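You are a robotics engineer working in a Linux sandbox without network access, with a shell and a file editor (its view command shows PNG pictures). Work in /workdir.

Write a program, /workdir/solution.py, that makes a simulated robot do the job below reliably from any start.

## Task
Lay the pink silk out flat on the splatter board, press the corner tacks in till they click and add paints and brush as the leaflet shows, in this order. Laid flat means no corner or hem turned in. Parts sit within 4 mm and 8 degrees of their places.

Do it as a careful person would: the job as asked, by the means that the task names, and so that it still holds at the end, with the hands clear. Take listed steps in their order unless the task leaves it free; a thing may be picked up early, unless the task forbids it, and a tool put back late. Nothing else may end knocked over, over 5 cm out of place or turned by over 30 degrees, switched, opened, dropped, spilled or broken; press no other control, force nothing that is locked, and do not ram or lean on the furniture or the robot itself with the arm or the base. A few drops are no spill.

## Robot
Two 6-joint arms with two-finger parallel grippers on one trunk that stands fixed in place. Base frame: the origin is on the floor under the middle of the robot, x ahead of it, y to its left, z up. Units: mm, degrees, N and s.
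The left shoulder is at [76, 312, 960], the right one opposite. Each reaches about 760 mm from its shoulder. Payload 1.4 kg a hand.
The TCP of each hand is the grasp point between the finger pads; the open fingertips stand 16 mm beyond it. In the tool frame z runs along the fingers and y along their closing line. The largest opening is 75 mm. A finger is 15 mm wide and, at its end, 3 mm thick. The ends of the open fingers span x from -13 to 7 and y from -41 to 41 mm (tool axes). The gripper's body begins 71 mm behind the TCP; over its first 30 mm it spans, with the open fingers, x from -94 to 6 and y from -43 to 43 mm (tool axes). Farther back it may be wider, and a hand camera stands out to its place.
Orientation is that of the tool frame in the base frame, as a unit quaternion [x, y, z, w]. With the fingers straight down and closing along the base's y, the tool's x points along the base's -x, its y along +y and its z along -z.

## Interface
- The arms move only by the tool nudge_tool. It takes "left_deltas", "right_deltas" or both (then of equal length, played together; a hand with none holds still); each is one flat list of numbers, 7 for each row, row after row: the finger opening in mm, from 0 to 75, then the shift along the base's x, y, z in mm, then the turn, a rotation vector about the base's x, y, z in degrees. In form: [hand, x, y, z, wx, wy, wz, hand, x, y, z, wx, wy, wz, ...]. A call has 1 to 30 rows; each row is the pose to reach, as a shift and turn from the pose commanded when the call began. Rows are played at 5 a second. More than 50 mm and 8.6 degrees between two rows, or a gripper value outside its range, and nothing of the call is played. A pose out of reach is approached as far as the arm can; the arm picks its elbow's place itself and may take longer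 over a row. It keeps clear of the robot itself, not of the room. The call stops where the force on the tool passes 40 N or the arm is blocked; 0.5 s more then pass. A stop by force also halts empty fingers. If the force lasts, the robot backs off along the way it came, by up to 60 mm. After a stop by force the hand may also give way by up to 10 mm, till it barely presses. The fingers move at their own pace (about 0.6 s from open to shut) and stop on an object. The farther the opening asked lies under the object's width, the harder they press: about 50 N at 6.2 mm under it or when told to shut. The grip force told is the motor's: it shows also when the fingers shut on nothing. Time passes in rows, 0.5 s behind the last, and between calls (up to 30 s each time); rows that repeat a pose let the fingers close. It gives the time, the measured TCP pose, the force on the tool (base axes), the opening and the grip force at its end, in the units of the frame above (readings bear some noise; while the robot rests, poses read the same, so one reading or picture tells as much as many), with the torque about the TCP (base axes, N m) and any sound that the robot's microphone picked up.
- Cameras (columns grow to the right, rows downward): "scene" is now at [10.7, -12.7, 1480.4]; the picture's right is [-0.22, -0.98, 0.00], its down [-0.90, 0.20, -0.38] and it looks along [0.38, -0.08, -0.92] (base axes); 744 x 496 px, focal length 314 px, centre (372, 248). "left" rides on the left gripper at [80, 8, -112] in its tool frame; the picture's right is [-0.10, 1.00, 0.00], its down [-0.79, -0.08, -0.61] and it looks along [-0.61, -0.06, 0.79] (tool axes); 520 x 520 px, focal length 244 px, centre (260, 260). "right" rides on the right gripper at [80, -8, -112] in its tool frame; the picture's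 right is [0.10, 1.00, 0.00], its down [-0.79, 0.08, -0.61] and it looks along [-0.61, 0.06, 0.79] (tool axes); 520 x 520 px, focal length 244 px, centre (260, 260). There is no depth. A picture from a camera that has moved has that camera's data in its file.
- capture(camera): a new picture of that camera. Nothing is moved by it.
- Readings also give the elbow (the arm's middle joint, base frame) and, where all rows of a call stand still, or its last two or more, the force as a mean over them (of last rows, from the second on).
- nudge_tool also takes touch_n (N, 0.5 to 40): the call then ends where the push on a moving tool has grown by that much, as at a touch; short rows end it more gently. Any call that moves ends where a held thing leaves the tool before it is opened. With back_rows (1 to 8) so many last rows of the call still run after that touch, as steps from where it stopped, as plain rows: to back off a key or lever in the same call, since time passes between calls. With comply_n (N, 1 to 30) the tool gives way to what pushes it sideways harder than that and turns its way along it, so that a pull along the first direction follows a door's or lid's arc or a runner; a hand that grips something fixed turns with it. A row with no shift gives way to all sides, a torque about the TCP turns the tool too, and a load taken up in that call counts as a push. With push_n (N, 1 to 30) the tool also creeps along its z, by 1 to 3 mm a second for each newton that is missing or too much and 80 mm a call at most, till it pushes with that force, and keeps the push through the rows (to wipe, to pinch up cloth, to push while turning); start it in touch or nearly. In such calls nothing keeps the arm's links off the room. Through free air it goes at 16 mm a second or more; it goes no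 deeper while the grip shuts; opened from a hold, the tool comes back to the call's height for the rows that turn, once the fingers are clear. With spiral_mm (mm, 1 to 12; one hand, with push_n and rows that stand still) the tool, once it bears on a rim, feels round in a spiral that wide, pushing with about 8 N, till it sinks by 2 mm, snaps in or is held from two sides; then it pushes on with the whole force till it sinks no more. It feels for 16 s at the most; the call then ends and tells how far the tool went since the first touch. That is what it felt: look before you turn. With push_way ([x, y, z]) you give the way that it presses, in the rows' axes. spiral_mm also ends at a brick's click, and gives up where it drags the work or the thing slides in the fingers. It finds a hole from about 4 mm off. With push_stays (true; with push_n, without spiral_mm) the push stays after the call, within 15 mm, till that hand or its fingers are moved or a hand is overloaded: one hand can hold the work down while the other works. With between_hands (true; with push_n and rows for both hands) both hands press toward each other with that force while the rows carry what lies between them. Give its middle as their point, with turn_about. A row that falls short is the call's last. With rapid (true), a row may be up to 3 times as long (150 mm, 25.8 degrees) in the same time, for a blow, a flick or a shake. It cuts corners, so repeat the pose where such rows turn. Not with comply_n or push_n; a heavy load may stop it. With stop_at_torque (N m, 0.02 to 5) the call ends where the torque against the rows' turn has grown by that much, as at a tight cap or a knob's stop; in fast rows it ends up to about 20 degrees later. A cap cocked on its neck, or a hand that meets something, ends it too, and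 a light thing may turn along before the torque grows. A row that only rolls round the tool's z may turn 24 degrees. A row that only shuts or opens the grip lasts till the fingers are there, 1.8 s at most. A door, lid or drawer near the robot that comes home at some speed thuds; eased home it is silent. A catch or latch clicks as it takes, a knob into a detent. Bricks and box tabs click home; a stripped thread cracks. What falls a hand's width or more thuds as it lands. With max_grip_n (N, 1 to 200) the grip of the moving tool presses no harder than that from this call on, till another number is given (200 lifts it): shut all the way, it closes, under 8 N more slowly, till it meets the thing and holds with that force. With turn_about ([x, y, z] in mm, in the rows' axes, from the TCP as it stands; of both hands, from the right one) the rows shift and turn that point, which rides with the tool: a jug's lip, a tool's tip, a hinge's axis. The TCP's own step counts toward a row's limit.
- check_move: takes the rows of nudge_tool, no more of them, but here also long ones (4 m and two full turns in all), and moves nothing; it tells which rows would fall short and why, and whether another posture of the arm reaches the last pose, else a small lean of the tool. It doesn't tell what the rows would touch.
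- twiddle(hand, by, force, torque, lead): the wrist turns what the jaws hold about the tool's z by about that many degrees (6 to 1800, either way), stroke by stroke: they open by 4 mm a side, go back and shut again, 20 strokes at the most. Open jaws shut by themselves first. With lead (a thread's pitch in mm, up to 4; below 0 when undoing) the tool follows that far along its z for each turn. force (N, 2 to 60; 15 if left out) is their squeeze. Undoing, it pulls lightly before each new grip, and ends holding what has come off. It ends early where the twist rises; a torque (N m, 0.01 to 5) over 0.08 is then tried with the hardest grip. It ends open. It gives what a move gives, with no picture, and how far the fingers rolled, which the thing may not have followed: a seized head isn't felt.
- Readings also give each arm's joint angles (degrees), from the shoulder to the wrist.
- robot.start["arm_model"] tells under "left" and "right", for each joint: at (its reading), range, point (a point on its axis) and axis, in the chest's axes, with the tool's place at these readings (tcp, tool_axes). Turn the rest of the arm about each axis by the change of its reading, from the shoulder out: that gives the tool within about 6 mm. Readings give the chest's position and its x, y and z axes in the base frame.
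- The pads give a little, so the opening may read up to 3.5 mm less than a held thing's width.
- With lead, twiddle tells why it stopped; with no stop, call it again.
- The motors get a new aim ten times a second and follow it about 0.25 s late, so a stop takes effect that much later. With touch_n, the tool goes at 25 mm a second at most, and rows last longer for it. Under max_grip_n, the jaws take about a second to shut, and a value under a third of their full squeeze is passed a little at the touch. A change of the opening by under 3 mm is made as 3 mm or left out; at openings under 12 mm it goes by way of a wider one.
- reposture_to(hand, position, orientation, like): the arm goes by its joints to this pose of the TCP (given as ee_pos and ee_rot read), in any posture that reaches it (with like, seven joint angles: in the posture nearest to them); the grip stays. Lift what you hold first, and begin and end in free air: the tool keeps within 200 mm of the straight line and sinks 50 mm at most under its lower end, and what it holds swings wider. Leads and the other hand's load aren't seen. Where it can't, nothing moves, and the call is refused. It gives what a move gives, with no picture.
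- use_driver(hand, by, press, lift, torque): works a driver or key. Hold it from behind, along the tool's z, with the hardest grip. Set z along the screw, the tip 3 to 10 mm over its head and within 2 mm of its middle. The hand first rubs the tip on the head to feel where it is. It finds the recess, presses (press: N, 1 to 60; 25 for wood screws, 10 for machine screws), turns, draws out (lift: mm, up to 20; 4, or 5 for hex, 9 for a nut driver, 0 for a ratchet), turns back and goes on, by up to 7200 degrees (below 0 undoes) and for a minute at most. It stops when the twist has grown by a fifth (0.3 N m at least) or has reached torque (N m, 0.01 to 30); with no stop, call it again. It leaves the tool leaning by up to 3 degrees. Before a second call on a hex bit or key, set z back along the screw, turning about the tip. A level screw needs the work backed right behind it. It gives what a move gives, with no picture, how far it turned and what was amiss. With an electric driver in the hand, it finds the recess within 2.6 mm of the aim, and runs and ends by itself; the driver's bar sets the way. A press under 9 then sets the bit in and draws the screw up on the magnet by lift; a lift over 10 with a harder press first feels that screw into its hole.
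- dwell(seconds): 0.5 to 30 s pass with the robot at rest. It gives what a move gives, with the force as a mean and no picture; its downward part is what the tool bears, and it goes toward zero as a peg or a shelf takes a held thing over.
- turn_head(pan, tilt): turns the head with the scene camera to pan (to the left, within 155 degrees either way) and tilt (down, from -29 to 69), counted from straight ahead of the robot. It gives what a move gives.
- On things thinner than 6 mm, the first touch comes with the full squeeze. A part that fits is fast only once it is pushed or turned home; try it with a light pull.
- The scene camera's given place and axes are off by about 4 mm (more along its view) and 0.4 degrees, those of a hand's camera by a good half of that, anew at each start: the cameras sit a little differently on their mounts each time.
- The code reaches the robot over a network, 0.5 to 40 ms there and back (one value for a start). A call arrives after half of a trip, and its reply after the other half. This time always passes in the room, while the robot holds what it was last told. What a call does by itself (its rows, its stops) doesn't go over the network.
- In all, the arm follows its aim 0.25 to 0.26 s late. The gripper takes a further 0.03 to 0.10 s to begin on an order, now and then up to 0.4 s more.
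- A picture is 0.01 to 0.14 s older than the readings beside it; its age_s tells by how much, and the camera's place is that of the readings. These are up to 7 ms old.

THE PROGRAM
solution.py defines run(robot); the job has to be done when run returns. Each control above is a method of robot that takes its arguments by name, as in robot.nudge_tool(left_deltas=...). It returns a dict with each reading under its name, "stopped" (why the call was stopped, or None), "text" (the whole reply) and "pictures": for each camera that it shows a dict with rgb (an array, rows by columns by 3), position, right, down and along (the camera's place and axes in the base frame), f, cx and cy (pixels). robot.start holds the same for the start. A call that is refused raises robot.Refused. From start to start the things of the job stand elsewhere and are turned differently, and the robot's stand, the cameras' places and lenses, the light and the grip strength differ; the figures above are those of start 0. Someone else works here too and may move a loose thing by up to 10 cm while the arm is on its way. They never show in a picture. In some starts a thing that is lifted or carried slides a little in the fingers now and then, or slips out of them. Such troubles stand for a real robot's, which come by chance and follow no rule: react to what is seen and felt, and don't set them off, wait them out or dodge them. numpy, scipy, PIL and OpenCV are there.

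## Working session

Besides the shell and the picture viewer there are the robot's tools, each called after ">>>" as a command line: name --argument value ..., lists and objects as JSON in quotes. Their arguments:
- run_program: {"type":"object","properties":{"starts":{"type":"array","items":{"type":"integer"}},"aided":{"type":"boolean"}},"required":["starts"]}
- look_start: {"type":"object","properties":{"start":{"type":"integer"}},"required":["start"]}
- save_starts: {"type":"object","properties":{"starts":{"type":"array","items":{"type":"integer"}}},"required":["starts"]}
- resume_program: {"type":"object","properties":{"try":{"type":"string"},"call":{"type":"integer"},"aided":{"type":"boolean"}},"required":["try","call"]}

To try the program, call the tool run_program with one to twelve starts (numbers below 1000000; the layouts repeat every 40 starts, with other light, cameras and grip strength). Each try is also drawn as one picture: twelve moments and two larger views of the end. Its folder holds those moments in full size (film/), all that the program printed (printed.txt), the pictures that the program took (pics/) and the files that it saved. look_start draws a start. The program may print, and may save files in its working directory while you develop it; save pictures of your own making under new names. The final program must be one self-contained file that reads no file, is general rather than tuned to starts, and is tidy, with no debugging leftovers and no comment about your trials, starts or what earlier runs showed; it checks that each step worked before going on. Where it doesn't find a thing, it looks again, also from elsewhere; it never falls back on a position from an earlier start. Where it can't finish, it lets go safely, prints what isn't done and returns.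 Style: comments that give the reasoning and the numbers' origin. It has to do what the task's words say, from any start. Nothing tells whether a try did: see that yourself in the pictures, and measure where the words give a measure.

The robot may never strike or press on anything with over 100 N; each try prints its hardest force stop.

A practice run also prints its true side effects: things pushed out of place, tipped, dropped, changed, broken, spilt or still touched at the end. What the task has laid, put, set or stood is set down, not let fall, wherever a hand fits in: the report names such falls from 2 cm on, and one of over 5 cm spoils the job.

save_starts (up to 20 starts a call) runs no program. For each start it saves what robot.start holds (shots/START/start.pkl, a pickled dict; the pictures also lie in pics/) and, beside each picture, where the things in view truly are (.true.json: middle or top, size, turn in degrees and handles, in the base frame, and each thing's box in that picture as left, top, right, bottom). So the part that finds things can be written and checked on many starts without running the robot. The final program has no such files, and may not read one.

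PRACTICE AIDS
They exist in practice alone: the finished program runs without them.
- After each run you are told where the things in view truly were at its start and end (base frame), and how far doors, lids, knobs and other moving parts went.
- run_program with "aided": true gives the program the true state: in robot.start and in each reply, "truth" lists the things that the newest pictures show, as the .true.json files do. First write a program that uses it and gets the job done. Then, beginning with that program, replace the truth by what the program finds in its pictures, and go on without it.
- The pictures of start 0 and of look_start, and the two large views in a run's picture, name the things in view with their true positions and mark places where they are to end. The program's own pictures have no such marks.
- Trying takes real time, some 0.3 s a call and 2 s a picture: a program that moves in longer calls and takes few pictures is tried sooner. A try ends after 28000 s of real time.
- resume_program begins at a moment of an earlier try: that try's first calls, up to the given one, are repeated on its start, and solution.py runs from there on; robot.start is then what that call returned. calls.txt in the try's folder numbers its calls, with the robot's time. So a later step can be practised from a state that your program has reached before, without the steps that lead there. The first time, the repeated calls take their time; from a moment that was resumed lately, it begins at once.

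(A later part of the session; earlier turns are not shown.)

>>> run_program --starts '[648,649,650,651,652,653,654,655,656,657,658,659]'

```text
start 648: the program ran to its end; ended at 1163 s after 779 calls; force stops 0; side effects: none; picture: runs/065_start648/film.png
truly, at the start (base frame, mm): pink silk middle [363.0, -341.0, 757.0], its own corners [[389.0, -279.0, 740.0], [402.0, -408.0, 740.0], [293.0, -440.0, 740.0], [297.0, -228.0, 742.0]], 43% lying open; splatter board top [400.0, -40.0, 760.0], turned -90.0 degrees; red paint pot middle [242.0, 426.0, 760.0], turned -167.0 degrees; blue paint pot middle [504.0, 349.0, 760.0], turned 61.0 degrees; black paint pot middle [430.0, 284.0, 760.0], turned 164.0 degrees; yellow paint pot middle [558.0, 221.0, 760.0], turned -23.0 degrees; white splatter brush middle [403.0, 418.0, 754.0], turned -89.0 degrees; silk tack middle [354.0, 213.0, 757.0], turned -54.0 degrees; silk tack middle [407.0, 357.0, 759.0], turned -134.0 degrees; silk tack middle [227.0, 365.0, 756.0], turned -20.0 degrees; silk tack middle [481.0, 477.0, 759.0], turned -93.0 degrees; tack block middle [290.0, 313.0, 749.0], turned -96.0 degrees; brush rest middle [397.0, 419.0, 747.0], turned -89.0 degrees
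truly, at the end (base frame, mm): pink silk middle [400.0, -40.0, 760.0], its own corners [[523.0, 84.0, 760.0], [524.0, -164.0, 760.0], [277.0, -164.0, 760.0], [276.0, 84.0, 761.0]], 100% lying open; splatter board top [400.0, -40.0, 760.0], turned -90.0 degrees; red paint pot middle [456.0, 158.0, 769.0], turned -137.0 degrees; blue paint pot middle [397.0, 158.0, 769.0], turned 86.0 degrees; black paint pot middle [338.0, 158.0, 769.0], turned 159.0 degrees; yellow paint pot middle [280.0, 158.0, 769.0], turned -93.0 degrees; white splatter brush middle [518.0, 158.0, 841.0], turned -139.0 degrees; silk tack middle [269.0, -135.0, 768.0], turned -67.0 degrees; silk tack middle [269.0, 55.0, 768.0], turned 111.0 degrees; silk tack middle [531.0, 55.0, 768.0], turned -144.0 degrees; silk tack middle [531.0, -135.0, 768.0], turned -170.0 degrees; tack block middle [292.0, 313.0, 749.0], turned -97.0 degrees; brush rest middle [396.0, 418.0, 747.0], turned -89.0 degrees
The splatter board is set up.

start 649: the program ran to its end; ended at 1078 s after 733 calls; force stops 0; side effects: none; picture: runs/065_start649/film.png
truly, at the start (base frame, mm): pink silk middle [363.0, -341.0, 757.0], its own corners [[389.0, -279.0, 740.0], [402.0, -409.0, 740.0], [293.0, -441.0, 740.0], [297.0, -228.0, 742.0]], 43% lying open; splatter board top [400.0, -40.0, 760.0], turned -90.0 degrees; red paint pot middle [474.0, 332.0, 760.0], turned 143.0 degrees; blue paint pot middle [549.0, 405.0, 760.0], turned -168.0 degrees; black paint pot middle [408.0, 356.0, 760.0], turned -23.0 degrees; yellow paint pot middle [240.0, 436.0, 760.0], turned -78.0 degrees; white splatter brush middle [376.0, 425.0, 754.0], turned -106.0 degrees; silk tack middle [275.0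, 215.0, 757.0], turned -6.0 degrees; silk tack middle [226.0, 336.0, 756.0], turned 62.0 degrees; silk tack middle [556.0, 253.0, 759.0], turned 94.0 degrees; silk tack middle [414.0, 222.0, 759.0], turned 118.0 degrees; brush rest middle [370.0, 427.0, 747.0], turned -106.0 degrees; tack block middle [296.0, 312.0, 749.0], turned -91.0 degrees
truly, at the end (base frame, mm): pink silk middle [401.0, -40.0, 760.0], its own corners [[524.0, 84.0, 760.0], [524.0, -164.0, 760.0], [276.0, -163.0, 760.0], [277.0, 85.0, 761.0]], 100% lying open; splatter board top [400.0, -40.0, 760.0], turned -90.0 degrees; red paint pot middle [454.0, 158.0, 769.0], turned 169.0 degrees; blue paint pot middle [396.0, 158.0, 769.0], turned -158.0 degrees; black paint pot middle [338.0, 158.0, 769.0], turned -83.0 degrees; yellow paint pot middle [280.0, 158.0, 769.0], turned -48.0 degrees; white splatter brush middle [518.0, 157.0, 841.0], turned -126.0 degrees; silk tack middle [269.0, -135.0, 768.0], turned 16.0 degrees; silk tack middle [531.0, 55.0, 768.0], turned -79.0 degrees; silk tack middle [531.0, -135.0, 768.0], turned 64.0 degrees; silk tack middle [269.0, 55.0, 768.0], turned -8.0 degrees; brush rest middle [370.0, 426.0, 747.0], turned -107.0 degrees; tack block middle [296.0, 312.0, 749.0], turned -91.0 degrees
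The splatter board is set up.

start 650: the program ran to its end; ended at 721 s after 546 calls; force stops 0; side effects: none; picture: runs/065_start650/film.png
truly, at the start (base frame, mm): pink silk middle [413.0, -341.0, 757.0], its own corners [[439.0, -279.0, 740.0], [452.0, -409.0, 740.0], [343.0, -441.0, 740.0], [347.0, -228.0, 742.0]], 43% lying open; splatter board top [450.0, -40.0, 760.0], turned -90.0 degrees; red paint pot middle [596.0, 338.0, 760.0], turned -150.0 degrees; blue paint pot middle [551.0, 257.0, 760.0], turned 49.0 degrees; black paint pot middle [317.0, 473.0, 760.0], turned 168.0 degrees; yellow paint pot middle [324.0, 218.0, 760.0], turned -1.0 degrees; white splatter brush middle [469.0, 409.0, 754.0], turned -95.0 degrees; silk tack middle [482.0, 214.0, 757.0], turned 107.0 degrees; silk tack middle [340.0, 337.0, 764.0], turned 92.0 degrees; silk tack middle [444.0, 321.0, 759.0], turned 20.0 degrees; silk tack middle [659.0, 398.0, 759.0], turned -101.0 degrees; tack block middle [313.0, 308.0, 749.0], turned -88.0 degrees; brush rest middle [463.0, 410.0, 747.0], turned -95.0 degrees
truly, at the end (base frame, mm): pink silk middle [450.0, -40.0, 760.0], its own corners [[572.0, 84.0, 760.0], [573.0, -164.0, 760.0], [326.0, -164.0, 760.0], [327.0, 84.0, 761.0]], 100% lying open; splatter board top [450.0, -40.0, 760.0], turned -90.0 degrees; red paint pot middle [505.0, 159.0, 769.0], turned -170.0 degrees; blue paint pot middle [447.0, 158.0, 769.0], turned 54.0 degrees; black paint pot middle [389.0, 158.0, 769.0], turned 123.0 degrees; yellow paint pot middle [331.0, 158.0, 769.0], turned 90.0 degrees; white splatter brush middle [568.0, 158.0, 841.0], turned -124.0 degrees; silk tack middle [581.0, 55.0,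 768.0], turned 51.0 degrees; silk tack middle [319.0, 55.0, 768.0], turned 17.0 degrees; silk tack middle [319.0, -135.0, 768.0], turned -55.0 degrees; silk tack middle [581.0, -135.0, 768.0], turned -168.0 degrees; tack block middle [313.0, 308.0, 749.0], turned -88.0 degrees; brush rest middle [463.0, 410.0, 747.0], turned -95.0 degrees
The splatter board is set up.

start 651: the program ran to its end; ended at 924 s after 692 calls; force stops 0; side effects: none; picture: runs/065_start651/film.png
truly, at the start (base frame, mm): pink silk middle [463.0, -441.0, 757.0], its own corners [[489.0, -379.0, 740.0], [502.0, -508.0, 740.0], [393.0, -540.0, 740.0], [397.0, -328.0, 742.0]], 43% lying open; splatter board top [500.0, -140.0, 760.0], turned -90.0 degrees; red paint pot middle [555.0, 200.0, 760.0], turned -8.0 degrees; blue paint pot middle [659.0, 291.0, 760.0], turned 5.0 degrees; black paint pot middle [376.0, 351.0, 760.0], turned 104.0 degrees; yellow paint pot middle [622.0, 145.0, 760.0], turned 136.0 degrees; white splatter brush middle [509.0, 299.0, 754.0], turned -94.0 degrees; silk tack middle [322.0, 169.0, 756.0], turned 16.0 degrees; silk tack middle [313.0, 324.0, 759.0], turned 151.0 degrees; silk tack middle [325.0, 87.0, 759.0], turned 77.0 degrees; silk tack middle [435.0, 127.0, 759.0], turned 83.0 degrees; tack block middle [390.0, 205.0, 749.0], turned -90.0 degrees; brush rest middle [503.0, 300.0, 747.0], turned -94.0 degrees
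truly, at the end (base frame, mm): pink silk middle [500.0, -140.0, 761.0], its own corners [[624.0, -15.0, 760.0], [624.0, -263.0, 760.0], [376.0, -264.0, 760.0], [375.0, -16.0, 762.0]], 100% lying open; splatter board top [500.0, -140.0, 760.0], turned -90.0 degrees; red paint pot middle [554.0, 58.0, 769.0], turned 17.0 degrees; blue paint pot middle [496.0, 59.0, 769.0], turned 5.0 degrees; black paint pot middle [439.0, 59.0, 769.0], turned 124.0 degrees; yellow paint pot middle [380.0, 58.0, 769.0], turned 163.0 degrees; white splatter brush middle [618.0, 57.0, 841.0], turned -124.0 degrees; silk tack middle [369.0, -45.0, 768.0], turned -87.0 degrees; silk tack middle [631.0, -45.0, 768.0], turned 115.0 degrees; silk tack middle [631.0, -235.0, 768.0], turned 36.0 degrees; silk tack middle [369.0, -235.0, 768.0], turned 94.0 degrees; tack block middle [391.0, 205.0, 749.0], turned -90.0 degrees; brush rest middle [503.0, 300.0, 747.0], turned -94.0 degrees
The splatter board is set up.

start 652: the program ran to its end; ended at 1590 s after 961 calls; force stops 0; side effects: none; picture: runs/065_start652/film.png
truly, at the start (base frame, mm): pink silk middle [463.0, -441.0, 757.0], its own corners [[489.0, -379.0, 740.0], [502.0, -509.0, 740.0], [393.0, -541.0, 740.0], [397.0, -328.0, 742.0]], 43% lying open; splatter board top [500.0, -140.0, 760.0], turned -90.0 degrees; red paint pot middle [622.0, 306.0, 760.0], turned 94.0 degrees; blue paint pot middle [316.0, 121.0, 760.0], turned -34.0 degrees; black paint pot middle [433.0, 364.0, 760.0], turned 91.0 degrees; yellow paint pot middle [567.0, 237.0, 760.0], turned 38.0 degrees; white splatter brush middle [494.0, 309.0, 754.0], turned -82.0 degrees; silk tack middle [337.0, 248.0, 759.0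], turned -42.0 degrees; silk tack middle [370.0, 325.0, 759.0], turned 2.0 degrees; silk tack middle [480.0, 145.0, 757.0], turned 155.0 degrees; silk tack middle [618.0, 158.0, 759.0], turned 106.0 degrees; tack block middle [443.0, 208.0, 749.0], turned -83.0 degrees; brush rest middle [488.0, 308.0, 747.0], turned -82.0 degrees
truly, at the end (base frame, mm): pink silk middle [500.0, -141.0, 760.0], its own corners [[624.0, -18.0, 760.0], [623.0, -265.0, 760.0], [376.0, -265.0, 760.0], [376.0, -16.0, 760.0]], 100% lying open; splatter board top [500.0, -140.0, 760.0], turned -90.0 degrees; red paint pot middle [555.0, 59.0, 769.0], turned 84.0 degrees; blue paint pot middle [497.0, 58.0, 769.0], turned 2.0 degrees; black paint pot middle [438.0, 58.0, 769.0], turned 146.0 degrees; yellow paint pot middle [381.0, 59.0, 769.0], turned 59.0 degrees; white splatter brush middle [617.0, 58.0, 841.0], turned -151.0 degrees; silk tack middle [631.0, -235.0, 768.0], turned -95.0 degrees; silk tack middle [369.0, -235.0, 768.0], turned -28.0 degrees; silk tack middle [631.0, -45.0, 768.0], turned 151.0 degrees; silk tack middle [369.0, -45.0, 768.0], turned 67.0 degrees; brush rest middle [488.0, 308.0, 747.0], turned -82.0 degrees; tack block middle [442.0, 209.0, 749.0], turned -83.0 degrees
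The splatter board is set up.

start 653: the program ran to its end; ended at 1053 s after 756 calls; force stops 0; side effects: none; picture: runs/065_start653/film.png
truly, at the start (base frame, mm): pink silk middle [413.0, -391.0, 757.0], its own corners [[439.0, -329.0, 740.0], [452.0, -458.0, 740.0], [343.0, -490.0, 740.0], [347.0, -278.0, 742.0]], 43% lying open; splatter board top [450.0, -90.0, 760.0], turned -90.0 degrees; red paint pot middle [629.0, 390.0, 760.0], turned 115.0 degrees; blue paint pot middle [337.0, 375.0, 760.0], turned -74.0 degrees; black paint pot middle [623.0, 319.0, 760.0], turned -168.0 degrees; yellow paint pot middle [607.0, 252.0, 760.0], turned -87.0 degrees; white splatter brush middle [474.0, 410.0, 754.0], turned -97.0 degrees; silk tack middle [537.0, 179.0, 759.0], turned 47.0 degrees; silk tack middle [273.0, 196.0, 756.0], turned 134.0 degrees; silk tack middle [346.0, 164.0, 757.0], turned 48.0 degrees; silk tack middle [410.0, 305.0, 756.0], turned -136.0 degrees; tack block middle [340.0, 255.0, 749.0], turned -90.0 degrees; brush rest middle [469.0, 411.0, 747.0], turned -97.0 degrees
truly, at the end (base frame, mm): pink silk middle [450.0, -89.0, 760.0], its own corners [[573.0, 35.0, 760.0], [574.0, -213.0, 760.0], [326.0, -213.0, 760.0], [326.0, 35.0, 763.0]], 100% lying open; splatter board top [450.0, -90.0, 760.0], turned -90.0 degrees; red paint pot middle [504.0, 108.0, 769.0], turned 70.0 degrees; blue paint pot middle [447.0, 108.0, 769.0], turned -120.0 degrees; black paint pot middle [389.0, 108.0, 769.0], turned 142.0 degrees; yellow paint pot middle [331.0, 109.0, 769.0], turned -61.0 degrees; white splatter brush middle [568.0, 108.0, 841.0], turned -126.0 degrees; silk tack middle [319.0, -185.0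, 768.0], turned 17.0 degrees; silk tack middle [581.0, -185.0, 768.0], turned 22.0 degrees; silk tack middle [319.0, 5.0, 768.0], turned 84.0 degrees; silk tack middle [581.0, 5.0, 768.0], turned -171.0 degrees; brush rest middle [469.0, 411.0, 747.0], turned -97.0 degrees; tack block middle [340.0, 255.0, 749.0], turned -90.0 degrees
The splatter board is set up.

start 654: the program ran to its end; ended at 996 s after 700 calls; force stops 0; side effects: none; picture: runs/065_start654/film.png
truly, at the start (base frame, mm): pink silk middle [463.0, -341.0, 757.0], its own corners [[489.0, -279.0, 740.0], [502.0, -408.0, 740.0], [393.0, -440.0, 740.0], [397.0, -228.0, 742.0]], 43% lying open; splatter board top [500.0, -40.0, 760.0], turned -90.0 degrees; red paint pot middle [601.0, 309.0, 760.0], turned 91.0 degrees; blue paint pot middle [497.0, 256.0, 760.0], turned -94.0 degrees; black paint pot middle [344.0, 407.0, 760.0], turned -92.0 degrees; yellow paint pot middle [764.0, 307.0, 760.0], turned -173.0 degrees; white splatter brush middle [615.0, 446.0, 754.0], turned -98.0 degrees; silk tack middle [434.0, 456.0, 759.0], turned -18.0 degrees; silk tack middle [495.0, 317.0, 759.0], turned -31.0 degrees; silk tack middle [400.0, 214.0, 757.0], turned -107.0 degrees; silk tack middle [305.0, 319.0, 759.0], turned -85.0 degrees; tack block middle [390.0, 305.0, 749.0], turned -90.0 degrees
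truly, at the end (base frame, mm): pink silk middle [500.0, -40.0, 761.0], its own corners [[626.0, 83.0, 761.0], [623.0, -164.0, 760.0], [375.0, -164.0, 760.0], [378.0, 85.0, 761.0]], 100% lying open; splatter board top [500.0, -40.0, 760.0], turned -90.0 degrees; red paint pot middle [555.0, 159.0, 769.0], turned 96.0 degrees; blue paint pot middle [496.0, 158.0, 769.0], turned -89.0 degrees; black paint pot middle [438.0, 159.0, 769.0], turned -172.0 degrees; yellow paint pot middle [381.0, 158.0, 769.0], turned -167.0 degrees; white splatter brush middle [618.0, 158.0, 841.0], turned -119.0 degrees; silk tack middle [369.0, -135.0, 768.0], turned -105.0 degrees; silk tack middle [631.0, 55.0, 768.0], turned -51.0 degrees; silk tack middle [369.0, 55.0, 768.0], turned -54.0 degrees; silk tack middle [631.0, -135.0, 768.0], turned -124.0 degrees; tack block middle [390.0, 305.0, 749.0], turned -90.0 degrees
The splatter board is set up.

start 655: the program ran to its end; ended at 969 s after 726 calls; force stops 0; side effects: none; picture: runs/065_start655/film.png
truly, at the start (base frame, mm): pink silk middle [363.0, -341.0, 757.0], its own corners [[389.0, -279.0, 740.0], [402.0, -408.0, 740.0], [293.0, -440.0, 740.0], [297.0, -228.0, 742.0]], 43% lying open; splatter board top [400.0, -40.0, 760.0], turned -90.0 degrees; red paint pot middle [594.0, 222.0, 760.0], turned -30.0 degrees; blue paint pot middle [424.0, 232.0, 760.0], turned -173.0 degrees; black paint pot middle [234.0, 433.0, 760.0], turned -77.0 degrees; yellow paint pot middle [590.0, 455.0, 760.0], turned -126.0 degrees; white splatter brush middle [454.0, 428.0, 754.0], turned -105.0 degrees; silk tack middle [383.0, 301.0, 756.0], turned -59.0 degrees; silk tack middle [548.0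, 307.0, 759.0], turned 13.0 degrees; silk tack middle [332.0, 423.0, 759.0], turned -76.0 degrees; silk tack middle [490.0, 220.0, 756.0], turned -77.0 degrees; tack block middle [312.0, 318.0, 749.0], turned -87.0 degrees; brush rest middle [448.0, 430.0, 747.0], turned -105.0 degrees
truly, at the end (base frame, mm): pink silk middle [401.0, -40.0, 761.0], its own corners [[524.0, 85.0, 760.0], [525.0, -163.0, 760.0], [276.0, -164.0, 760.0], [276.0, 84.0, 761.0]], 100% lying open; splatter board top [400.0, -40.0, 760.0], turned -90.0 degrees; red paint pot middle [454.0, 158.0, 769.0], turned -40.0 degrees; blue paint pot middle [396.0, 159.0, 769.0], turned -109.0 degrees; black paint pot middle [338.0, 158.0, 769.0], turned -57.0 degrees; yellow paint pot middle [281.0, 158.0, 769.0], turned 105.0 degrees; white splatter brush middle [518.0, 158.0, 841.0], turned -141.0 degrees; silk tack middle [269.0, 55.0, 768.0], turned -147.0 degrees; silk tack middle [531.0, -135.0, 768.0], turned -4.0 degrees; silk tack middle [269.0, -135.0, 768.0], turned 168.0 degrees; silk tack middle [531.0, 55.0, 768.0], turned -119.0 degrees; tack block middle [312.0, 318.0, 749.0], turned -87.0 degrees; brush rest middle [448.0, 430.0, 747.0], turned -105.0 degrees
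The splatter board is set up.

start 656: the program ran to its end; ended at 1257 s after 878 calls; force stops 0; side effects: none; picture: runs/065_start656/film.png
truly, at the start (base frame, mm): pink silk middle [363.0, -391.0, 757.0], its own corners [[389.0, -329.0, 740.0], [402.0, -459.0, 740.0], [293.0, -491.0, 740.0], [297.0, -278.0, 742.0]], 43% lying open; splatter board top [400.0, -90.0, 760.0], turned -90.0 degrees; red paint pot middle [450.0, 301.0, 760.0], turned -160.0 degrees; blue paint pot middle [387.0, 173.0, 760.0], turned 93.0 degrees; black paint pot middle [552.0, 200.0, 760.0], turned -17.0 degrees; yellow paint pot middle [268.0, 367.0, 760.0], turned 175.0 degrees; white splatter brush middle [444.0, 387.0, 754.0], turned -101.0 degrees; silk tack middle [249.0, 177.0, 759.0], turned -35.0 degrees; silk tack middle [447.0, 164.0, 757.0], turned -136.0 degrees; silk tack middle [207.0, 307.0, 759.0], turned -89.0 degrees; silk tack middle [540.0, 309.0, 759.0], turned -66.0 degrees; brush rest middle [438.0, 389.0, 747.0], turned -101.0 degrees; tack block middle [290.0, 255.0, 749.0], turned -90.0 degrees
truly, at the end (base frame, mm): pink silk middle [399.0, -90.0, 760.0], its own corners [[523.0, 35.0, 760.0], [523.0, -212.0, 760.0], [276.0, -215.0, 760.0], [275.0, 33.0, 761.0]], 100% lying open; splatter board top [400.0, -90.0, 760.0], turned -90.0 degrees; red paint pot middle [455.0, 107.0, 769.0], turned 175.0 degrees; blue paint pot middle [397.0, 108.0, 769.0], turned 117.0 degrees; black paint pot middle [339.0, 108.0, 769.0], turned -2.0 degrees; yellow paint pot middle [281.0, 108.0, 769.0], turned 115.0 degrees; white splatter brush middle [519.0, 108.0, 841.0], turned -136.0 degrees; silk tack middle [531.0,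 -185.0, 768.0], turned -105.0 degrees; silk tack middle [269.0, -185.0, 768.0], turned 126.0 degrees; silk tack middle [531.0, 5.0, 768.0], turned 121.0 degrees; silk tack middle [269.0, 5.0, 768.0], turned 148.0 degrees; tack block middle [290.0, 255.0, 749.0], turned -90.0 degrees; brush rest middle [438.0, 387.0, 747.0], turned -102.0 degrees
The splatter board is set up.

start 657: the program ran to its end; ended at 883 s after 641 calls; force stops 0; side effects: none; picture: runs/065_start657/film.png
truly, at the start (base frame, mm): pink silk middle [363.0, -341.0, 757.0], its own corners [[389.0, -279.0, 740.0], [402.0, -408.0, 740.0], [293.0, -440.0, 740.0], [297.0, -228.0, 742.0]], 43% lying open; splatter board top [400.0, -40.0, 760.0], turned -90.0 degrees; red paint pot middle [595.0, 200.0, 760.0], turned -155.0 degrees; blue paint pot middle [446.0, 228.0, 760.0], turned 170.0 degrees; black paint pot middle [406.0, 317.0, 760.0], turned 119.0 degrees; yellow paint pot middle [552.0, 278.0, 760.0], turned 36.0 degrees; white splatter brush middle [464.0, 417.0, 754.0], turned -91.0 degrees; silk tack middle [211.0, 185.0, 759.0], turned -85.0 degrees; silk tack middle [244.0, 416.0, 759.0], turned 117.0 degrees; silk tack middle [313.0, 437.0, 759.0], turned 94.0 degrees; silk tack middle [281.0, 221.0, 759.0], turned -77.0 degrees; tack block middle [290.0, 305.0, 749.0], turned -90.0 degrees; brush rest middle [458.0, 417.0, 747.0], turned -91.0 degrees
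truly, at the end (base frame, mm): pink silk middle [401.0, -41.0, 761.0], its own corners [[526.0, 84.0, 760.0], [524.0, -164.0, 760.0], [277.0, -164.0, 760.0], [277.0, 83.0, 763.0]], 100% lying open; splatter board top [400.0, -40.0, 760.0], turned -90.0 degrees; red paint pot middle [455.0, 159.0, 769.0], turned -170.0 degrees; blue paint pot middle [396.0, 158.0, 769.0], turned -110.0 degrees; black paint pot middle [339.0, 159.0, 769.0], turned 119.0 degrees; yellow paint pot middle [281.0, 159.0, 769.0], turned -33.0 degrees; white splatter brush middle [518.0, 158.0, 841.0], turned -135.0 degrees; silk tack middle [269.0, 55.0, 768.0], turned -130.0 degrees; silk tack middle [269.0, -135.0, 768.0], turned 87.0 degrees; silk tack middle [531.0, -135.0, 768.0], turned -47.0 degrees; silk tack middle [531.0, 55.0, 768.0], turned -131.0 degrees; tack block middle [290.0, 305.0, 749.0], turned -90.0 degrees; brush rest middle [458.0, 416.0, 747.0], turned -92.0 degrees
The splatter board is set up.

start 658: the program ran to its end; ended at 825 s after 614 calls; force stops 0; side effects: none; picture: runs/065_start658/film.png
truly, at the start (base frame, mm): pink silk middle [413.0, -391.0, 757.0], its own corners [[439.0, -329.0, 740.0], [452.0, -459.0, 740.0], [343.0, -491.0, 740.0], [347.0, -278.0, 742.0]], 43% lying open; splatter board top [450.0, -90.0, 760.0], turned -90.0 degrees; red paint pot middle [298.0, 361.0, 760.0], turned -125.0 degrees; blue paint pot middle [592.0, 202.0, 760.0], turned 125.0 degrees; black paint pot middle [668.0, 290.0, 760.0], turned -48.0 degrees; yellow paint pot middle [613.0, 403.0, 760.0], turned -38.0 degrees; white splatter brush middle [424.0, 356.0, 754.0], turned -93.0 degrees; silk tack middle [446.0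, 163.0, 757.0], turned 49.0 degrees; silk tack middle [368.0, 425.0, 759.0], turned -171.0 degrees; silk tack middle [282.0, 186.0, 756.0], turned 97.0 degrees; silk tack middle [355.0, 188.0, 757.0], turned 75.0 degrees; brush rest middle [418.0, 357.0, 747.0], turned -93.0 degrees; tack block middle [340.0, 255.0, 749.0], turned -90.0 degrees
truly, at the end (base frame, mm): pink silk middle [451.0, -91.0, 761.0], its own corners [[574.0, 34.0, 760.0], [574.0, -214.0, 760.0], [326.0, -213.0, 760.0], [328.0, 34.0, 761.0]], 100% lying open; splatter board top [450.0, -90.0, 760.0], turned -90.0 degrees; red paint pot middle [505.0, 108.0, 769.0], turned -165.0 degrees; blue paint pot middle [446.0, 108.0, 769.0], turned 136.0 degrees; black paint pot middle [389.0, 109.0, 769.0], turned -48.0 degrees; yellow paint pot middle [331.0, 108.0, 769.0], turned -122.0 degrees; white splatter brush middle [568.0, 107.0, 841.0], turned -126.0 degrees; silk tack middle [581.0, 5.0, 768.0], turned -28.0 degrees; silk tack middle [319.0, -185.0, 768.0], turned 95.0 degrees; silk tack middle [581.0, -185.0, 768.0], turned 38.0 degrees; silk tack middle [319.0, 5.0, 768.0], turned 54.0 degrees; brush rest middle [418.0, 357.0, 747.0], turned -93.0 degrees; tack block middle [340.0, 255.0, 749.0], turned -90.0 degrees
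The splatter board is set up.

start 659: the program ran to its end; ended at 848 s after 610 calls; force stops 0; side effects: none; picture: runs/065_start659/film.png
truly, at the start (base frame, mm): pink silk middle [363.0, -341.0, 757.0], its own corners [[389.0, -279.0, 740.0], [402.0, -409.0, 740.0], [293.0, -441.0, 740.0], [297.0, -228.0, 742.0]], 43% lying open; splatter board top [400.0, -40.0, 760.0], turned -90.0 degrees; red paint pot middle [449.0, 300.0, 760.0], turned 5.0 degrees; blue paint pot middle [578.0, 222.0, 760.0], turned 106.0 degrees; black paint pot middle [283.0, 449.0, 760.0], turned -93.0 degrees; yellow paint pot middle [391.0, 242.0, 760.0], turned 172.0 degrees; white splatter brush middle [443.0, 452.0, 754.0], turned -75.0 degrees; silk tack middle [451.0, 358.0, 759.0], turned 1.0 degrees; silk tack middle [211.0, 390.0, 759.0], turned -115.0 degrees; silk tack middle [537.0, 302.0, 759.0], turned 63.0 degrees; silk tack middle [199.0, 205.0, 759.0], turned -144.0 degrees; tack block middle [290.0, 305.0, 749.0], turned -90.0 degrees; brush rest middle [437.0, 451.0, 747.0], turned -75.0 degrees
truly, at the end (base frame, mm): pink silk middle [400.0, -40.0, 761.0], its own corners [[522.0, 85.0, 760.0], [525.0, -162.0, 760.0], [277.0, -164.0, 760.0], [277.0, 84.0, 761.0]], 100% lying open; splatter board top [400.0, -40.0, 760.0], turned -90.0 degrees; red paint pot middle [454.0, 158.0, 769.0], turned -30.0 degrees; blue paint pot middle [396.0, 158.0, 769.0], turned 81.0 degrees; black paint pot middle [338.0, 158.0, 769.0], turned -163.0 degrees; yellow paint pot middle [280.0, 158.0, 769.0], turned 173.0 degrees; white splatter brush middle [518.0, 157.0, 841.0], turned -130.0 degrees; silk tack middle [269.0, -135.0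, 768.0], turned -144.0 degrees; silk tack middle [269.0, 55.0, 768.0], turned 174.0 degrees; silk tack middle [531.0, -135.0, 768.0], turned 29.0 degrees; silk tack middle [531.0, 55.0, 768.0], turned 76.0 degrees; tack block middle [290.0, 305.0, 749.0], turned -90.0 degrees; brush rest middle [438.0, 451.0, 747.0], turned -76.0 degrees
The splatter board is set up.
```

```bash
cd /workdir; cd dev; cat ends.py; python3 ends.py '065*' 1; ls -la ../v/a.png ../v/b.png
```

```text
"""ends.py glob: last survey views of each run -> v/a.png (silk), v/b.png (pots, brush)"""
import sys,glob,cv2,numpy as np
sys.path.insert(0,'/workdir/dev');import rec
A=[];B=[]
for d in sorted(glob.glob('/workdir/runs/'+sys.argv[1])):
    P=sorted(glob.glob(d+'/pics/*.png'),key=lambda f:int(f.split('/')[-1].split('_')[0]))
    s=[i for i,f in enumerate(P) if 'scene' in f][-2]
    for L,f,box in((A,P[s+int(sys.argv[2])],(20,380,70,450)),(B,P[s-1],(30,390,70,450))):
        im=cv2.imread(f)[box[0]:box[1],box[2]:box[3],::-1][::-1,::-1].copy();cv2.putText(im,d[-3:],(4,18),0,.6,(255,0,0),2);L.append(im)
rec.sheet('a',A,4);rec.sheet('b',B,4)
-rw-r--r-- 1 agent agent 2370483 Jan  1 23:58 ../v/a.png
-rw-r--r-- 1 agent agent 2471513 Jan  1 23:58 ../v/b.png
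```

View /workdir/v/a.png

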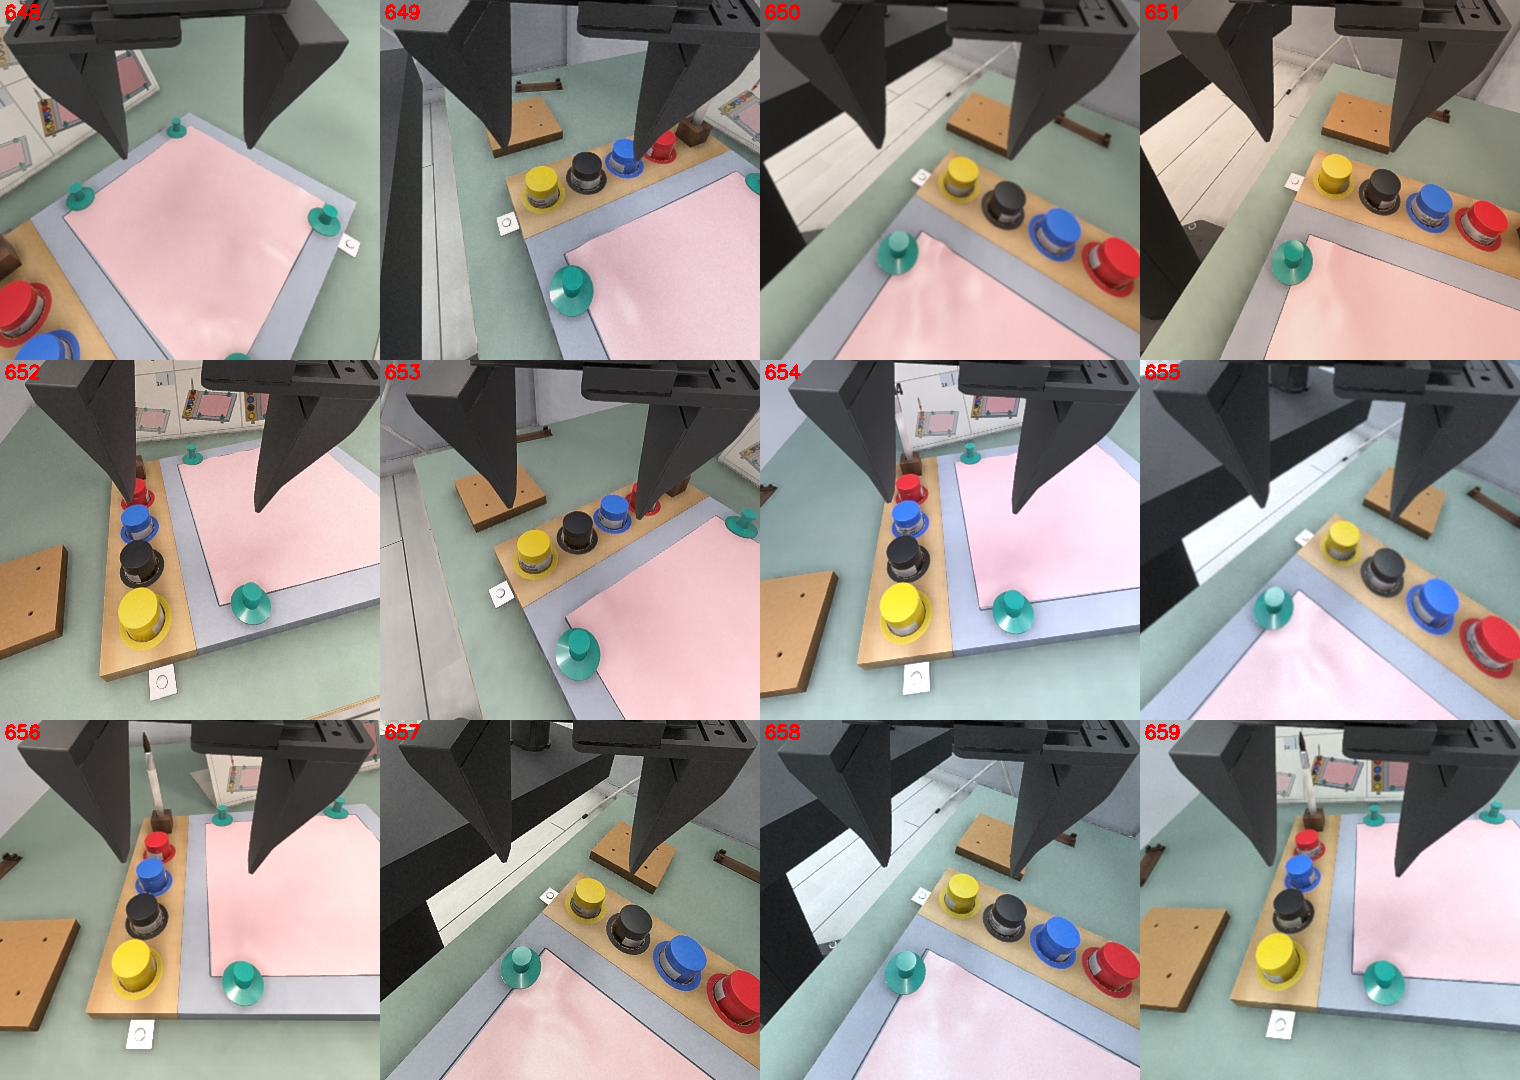

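View /workdir/v/b.png

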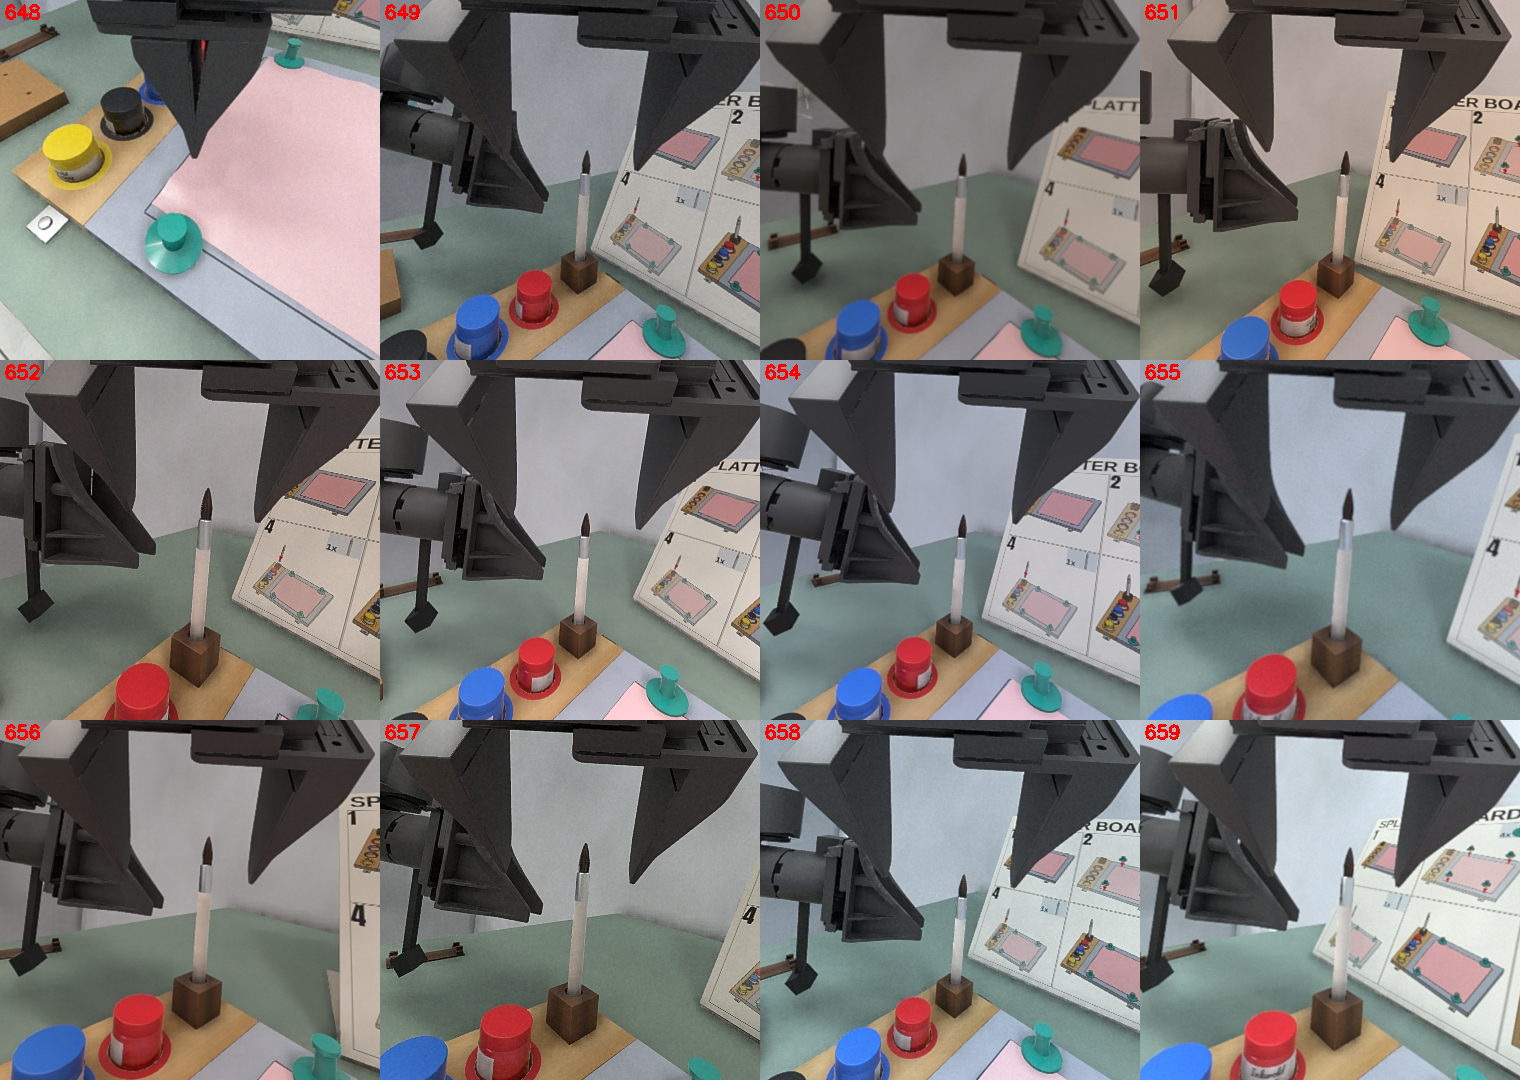

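```bash
cd /workdir/dev; cat src/60_silk.py; cat src/35_silk_sight.py; ls ../runs/065_start648/pics/*scene*.png | xargs -n1 basename | tr '\n' ' '; cat raw.py
```

```text
# ---------------------------------------------------------- laying the silk

# Pictures brighter than this burn out both silk and board.
GLARE = 1.08
# Fingers that start less than 40 mm apart raise no fold. They pinch just inside a corner and close across
# one hem: a slanting pinch would draw the corner into a cone and roll a hem under.
PINCH, FROM_HEM, FROM_SIDE = 42.0, 29.0, 16.0
# Pressed on with so many newtons, the silk goes with the fingers and slips on the board.
DRAG = 6.0
# The pinched corner's way to the near left of the square: x, y, height and the hand's yaw. The silk swings
# in behind that corner; this bow leaves it about square to the board.
DRAWING = ((50, -110, 45, 45), (35, 20, 45, 60), (-52, 88, 35, 78), (-52, 86, 6, 78))
# While it is smoothed, the silk stays off the wells and the leaflet and does not hang far over the board's edges.
SILK_BOUNDS = vec(-172, -190, 0), vec(168, 172, 0)


class Laying:
    """Getting the silk onto the board, flat and square."""

    def __init__(self, robot):
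        self.robot, self.room = robot, robot.room
        self.nudged = None              # the corner that was just moved a little
        self.losses = np.zeros((4, 2))  # what such a move at each corner is known to miss
        self.doubtful = False           # whether the head's picture alone may mislead

    def inspect(self):
        """The silk as the head sees it or, if that is dazzled or in doubt, as the hands do too."""
        robot = self.robot
        for arm in robot.arms:
            robot.park(arm)
        views = [robot.overview()]
        if self.doubtful or views[0].gain.max() > GLARE:
            for arm in robot.arms:
                for aim, twist in (((0, 30, 0), 0), ((0, -60, 0), 40), ((-40, -150, 0), -30), ((-40, -330, 0), 0)):
                    views += robot.look_at(arm, vec(*aim), 340, twist, 10, twist)
                robot.park(arm)
        silk = Silk(views)
        log("silk", silk)
        return silk

    def carry(self, arm, spot, yaw, step=20.0):
        """Take the pinched fold to this spot, leaning out no more than the reach demands."""
        outward = np.cross(heading(bearing(spot - arm.base)), UP)
        for lean in range(8, 70, 4):
            R = turn(lean * outward) @ tool(yaw)
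            room = joint_room(arm.line(spot - R @ TIP, R))
            if room[-1] > 12 and room.min() > 3:
                break
        arm.move(spot - R @ TIP, R, step)
        # A single fold reads 1.5 mm or more.
        if arm.width < 0.7:
            raise Trouble("the silk is not in the fingers")
        return R

    def draw(self, silk):
        """Pinch a corner and draw the silk across the board by it. It mostly unfolds as it trails."""
        arm, choices = self.robot.right, []
        for corner in silk.corners() + [Corner(silk.centre, heading(-120), 20)]:
            spot = corner.place + FROM_SIDE * corner.hem + FROM_HEM * np.cross(UP, corner.hem)
            spot[2] = ground(spot)
            turns = grid(bearing(corner.hem) + vec(180, 0), (0, 15, 30))
            cost, R = self.room.handiest(arm, [spot], tool(*turns.T), PINCH)
            # The corner that is already at the near left need not be drawn over the rest.
            choices.append((cost / 3 + corner.flaw + angle_between(spot - silk.centre, QUARTERS[1]) / 30, spot, R))
        cost, spot, R = min(choices, key=lambda choice: choice[0])
        if cost == np.inf:
            raise Trouble("the silk is out of reach")
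        self.robot.press_on(arm, spot, R, PINCH, DRAG)
        arm.grip(0)
        log("pinch", spot, bearing(-R[:, 0]), arm.width)
        arm.push = 0 * UP
        arm.move(spot - R @ TIP + 6 * UP, R, step=3)
        arm.touching = False
        if spot[1] < -120:
            way = [(*spot[:2], 45, 55)]
        else:
            # From the board it is lifted till it hangs free and let down at the right, to get the same run.
            way = [(*spot[:2], 300, 45), (0, -260, 300, 45), (30, -220, 170, 45)]
        for *spot, yaw in way + list(DRAWING):
            R = self.carry(arm, vec(*spot), yaw, step=min(20, spot[2]))
        arm.touching, arm.push = True, -DRAG * UP
        arm.move(vec(*spot[:2], 1) - R @ TIP, R, step=3)
        # The hand leans, so it opens with only its near finger on the silk, which then draws the pinched fold out.
        arm.opening, finger = PINCH, TIP - (0, np.sign(R[2, 1]) * PINCH / 2, 0)
        arm.move(vec(-62, 90, 1) - R @ finger, R, step=3)
        arm.move(vec(-95, 110, 1) - R @ finger, R, step=5)
        self.robot.lift(arm)

    def slide(self, spot, shift):
        """Put shut fingers on the silk at this spot and draw it along, without leaving the board."""
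        spot, end = np.clip([spot, spot + shift], 12 - BOARD_HALF, BOARD_HALF - 12) * (1, 1, 0)
        self.nudged = None
        choices = [(*self.room.handiest(arm, [spot, end]), arm) for arm in self.robot.arms]
        cost, R, arm = min(choices, key=lambda choice: choice[0])
        if cost == np.inf:
            raise Trouble("no hand reaches that part of the silk")
        self.robot.press_on(arm, spot, R, 0, DRAG)
        # The first millimetre or so is lost in the gears' play and the cloth's stretch.
        goal = aim = vec(*(arm.pose()[0] + end - spot + 1.3 * unit(shift))[:2], 1 - (R @ TIP)[2])
        # Friction holds the soft arm back; what is still missing is added to the aim.
        for _ in range(5):
            arm.move(aim, R, step=5)
            missing = (goal - arm.pose()[0]) * (1, 1, 0)
            if missing @ unit(shift) < 0.7:
                break
            aim = aim + 0.8 * missing
        log("slid", arm.name, spot[:2], shift[:2])
        self.robot.lift(arm)

    def smooth(self, silk):
        """Draw the silk along its shorter diagonal: folds straighten, and a flap under the trailing end unrolls."""
        ends = silk.lacks > silk.lacks.max() - 1e-6
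        a, b = silk.tips[~ends]
        middle, reach = (a + b) / 2, min(14 + silk.lacks.max() / 2, 45)
        low, high = (bound - extreme(silk.outline, 0) for bound, extreme in zip(SILK_BOUNDS, (np.min, np.max)))
        shifts = np.clip(QUARTERS[ends] * reach - middle, low, high)
        k = (shifts * QUARTERS[ends]).sum(1).argmax()
        # Drawn from the line between its two good tips, it does not swing round. 30 mm in, the fingers
        # also have any flap at this end under them, and don't roll that further.
        way = unit(np.cross(a - b, UP))
        way *= np.sign(way @ QUARTERS[ends][k])
        self.slide(silk.outline[angle_between(silk.outline - middle, way).argmin()] - 30 * way, shifts[k])

    def straighten(self, silk):
        """Draw the corner that falls shortest out to its place. Pushing might raise a fold."""
        short = silk.shortfalls
        # Landing and lifting, the soft arm drags the silk by a few mm, and at one corner always the same way.
        if self.nudged is not None:
            self.losses[self.nudged] = np.clip(self.losses[self.nudged] + 0.7 * short[self.nudged], -5, 5)
        k = norm(np.maximum(short, 0)).argmax()
        shift = QUARTERS[k] * vec(*short[k] + self.losses[k], 0)
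        self.slide(silk.tips[k] + 30 * unit(silk.centre - silk.tips[k]), shift)
        self.nudged = k if norm(short[k]) < 8 else None

    def lay(self):
        """Work on the silk until it is seen to fill the square."""
        least, idle = np.inf, 0
        for count in range(60):
            silk = self.inspect()
            # Within 1.5 mm is the aim; the longer that takes, the more of the 4 mm allowed will do.
            flat, placed = silk.lacks.max() < 8, abs(silk.shortfalls).max() < min(1.5 + count / 20, 2.7)
            if placed and silk.miss < 7:
                return
            # A bulge between well placed corners may be the lamp's glare on the board. 20 moves mostly do the job.
            if (placed or count > 20) and not self.doubtful:
                self.doubtful = True
                continue
            try:
                # Once a tack is in, the silk can only be slid about under it.
                if (idle > 4 or abs(silk.centre[:2]).max() > 90) and not self.room.placed:
                    least, idle = np.inf, 0
                    self.draw(silk)
                elif flat and not placed:
                    self.straighten(silk)
                else:
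                    idle = 0 if silk.lacks.max() < least - 3 else idle + 1
                    least = min(least, silk.lacks.max())
                    self.smooth(silk)
            except Trouble as trouble:
                log("trouble", trouble)
                self.robot.withdraw()
        raise Trouble("the silk does not lie flat in the square")

    def keep(self):
        """Lay the silk anew if the head and the hands agree that it has been moved by nearly the 4 mm allowed."""
        for _ in range(2):
            silk = self.inspect()
            if abs(silk.shortfalls).max() < 3.7 and silk.miss < 10:
                return
            self.doubtful = True
        self.lay()


# --------------------------------------------------------- seeing the silk

SILK_SIZE = 248.0
# The ways from the middle to the square's corners; numbers k and 3 - k lie opposite.
QUARTERS = grid((-1, 1), (-1, 1), [0])
SILK_AREA = Chart((-210, 260), (-560, 300), 1.0)


def cross(a, b):
    return a[..., 0] * b[..., 1] - a[..., 1] * b[..., 0]


class Corner:
    """A tip of the silk's outline, and the direction of the hem that follows it anticlockwise.

    The flaw is under 1 where it is sharp and square between straight hems, as only a corner that lies flat is.
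    """

    def __init__(self, place, hem, flaw):
        self.place, self.hem, self.flaw = place, hem, flaw


class Silk:
    """The silk's outline on the table and the board, anticlockwise in steps of 1 mm."""

    def __init__(self, views):
        likeness, seen = SILK_AREA.layers(views, "silk", 1)
        # The brighter a picture, the more of it is burnt out, and the less say it has.
        say = seen * np.exp([-10 * max(view.gain.max(), 1) for view in views])[:, None, None]
        pink = (likeness * say).sum(0) > 0.5 * say.sum(0)
        # The closing bridges the white sheen along folds, the opening drops coloured fringes of other things.
        patches = blobs(shrink(grow(shrink(pink, 3), 7), 4), 3000)
        if not patches:
            raise Trouble("the silk is not to be seen")
        # Where a tack hides a hem, that is taken to run straight on.
        hull = cv2.fillConvexPoly(np.zeros(pink.shape, np.uint8), cv2.convexHull(np.int32(pixels_of(patches[0]))), 1)
        tacks = grow(shrink(np.prod(SILK_AREA.layers(views, "teal", 1), 0).max(0) > 0.5, 3), 13)
        whole = blobs(patches[0] | tacks & (hull > 0), 3000)[0]
        (contour,), _ = cv2.findContours(np.uint8(whole), cv2.RETR_EXTERNAL, cv2.CHAIN_APPROX_NONE)
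        self.mask = cv2.fillPoly(np.zeros(pink.shape, np.uint8), [contour], 1) > 0
        self.centre = SILK_AREA.place(pixels_of(self.mask).mean(0))
        points = SILK_AREA.place(contour[:, 0]) * (1, 1, 0)
        points = np.mean([np.roll(points, k, 0) for k in range(-2, 3)], 0)
        run = np.r_[0, np.cumsum(norm(np.diff(points, axis=0)))]
        self.outline = np.column_stack([np.interp(np.arange(run[-1]), run, column) for column in points.T])
        self.tips = self.outline[(self.outline @ QUARTERS.T).argmax(0)]
        # What each diagonal lacks is taken up in folds and tucks. Blur rounds 3.5 mm off each tip.
        self.lacks = SILK_SIZE * np.sqrt(2) - 7 - norm(self.tips - self.tips[::-1])

    def corners(self):
        """The tips of the outline, the flattest first. A pinch needs 50 mm of each hem."""
        index, legs = np.arange(len(self.outline)), []
        for way in (1, -1):
            points = self.outline[(index[:, None] + way * np.arange(8, 50)) % len(index)]
            middle = points.mean(1)
            direction = unit(points[:, 21:].mean(1) - middle)
            legs.append((middle, direction, abs(cross(points - middle[:, None], direction[:, None])).max(1)))
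        (a, ahead, bent_a), (b, behind, bent_b) = legs
        tips = a + ahead * (cross(b - a, behind) / (cross(ahead, behind) + 1e-9))[:, None]
        angle = atan2(cross(ahead, behind), (ahead * behind).sum(1)) % 360
        flaw = ((angle - 90) / 15) ** 2 + (np.maximum(bent_a, bent_b) / 4) ** 2 + (norm(tips - self.outline) / 9) ** 2
        tips[:, 2], corners = ground(tips), []
        while flaw.min() < 12:
            k = flaw.argmin()
            corners.append(Corner(tips[k], unit(ahead[k] + np.cross(behind[k], UP)), flaw[k]))
            flaw[(k + np.arange(-40, 41)) % len(index)] = np.inf
        return corners

    @property
    def shortfalls(self):
        """For each corner of the square, how far the two hems beside it lie inside their places."""
        short = SILK_SIZE / 2 - 2 - (self.tips * QUARTERS)[:, :2]
        if abs(short).max() < 12:
            # That near, a stretch of each hem tells it better than the tip.
            for i, k in np.ndindex(4, 2):
                points = self.outline * QUARTERS[i]
                hem = points[(abs(points[:, 1 - k] - 85) < 20) & (points[:, k] > 0), k]
                short[i, k] = SILK_SIZE / 2 - np.mean(np.percentile(hem, (30, 50, 70)))
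        # Blur moves all hems in or out alike, by up to 2 mm.
        return short - np.clip(short.mean(), -2, 2)

    @property
    def miss(self):
        """How far its outline is, at worst, from the edge of the square that it should fill."""
        side = grid([SILK_SIZE / 2], np.linspace(-0.48, 0.48, 24) * SILK_SIZE, [0])
        square = side @ inverse(rot("z", np.arange(0, 360, 90)))
        return norm(square[:, :, None] - self.outline).min(-1).max()


000_scene.png 005_scene.png 006_scene.png 040_scene.png 065_scene.png 080_scene.png 101_scene.png 118_scene.png 135_scene.png 136_scene.png 150_scene.png 220_scene.png 249_scene.png 697_scene.png 718_scene.png 719_scene.png 739_scene.png 777_scene.png 813_scene.png """raw.py run cols scale a-b|n ... : pictures of any run by file number -> v/a.png"""
import sys,glob,cv2,numpy as np
sys.path.insert(0,'/workdir/dev');import rec
run,cols,sc=sys.argv[1],int(sys.argv[2]),float(sys.argv[3]);P={int(f.split('/')[-1].split('_')[0]):f for f in glob.glob(f'/workdir/runs/{run}/pics/*.png')};ims=[]
for a in sys.argv[4:]:
    a=[int(x) for x in a.split('-')]
    for n in range(a[0],a[-1]+1):
        if n in P:
            im=cv2.imread(P[n])[...,::-1];im=im[100:420,60:380] if 'scene' in P[n] else im[::-1,::-1]
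            im=cv2.resize(im,(int(520*sc),)*2,interpolation=cv2.INTER_AREA if sc<1 else cv2.INTER_CUBIC);cv2.putText(im,P[n].split('/')[-1][:-4],(3,14),0,.5,(255,0,0),1);ims.append(im)
rec.sheet('a',ims,cols)
```

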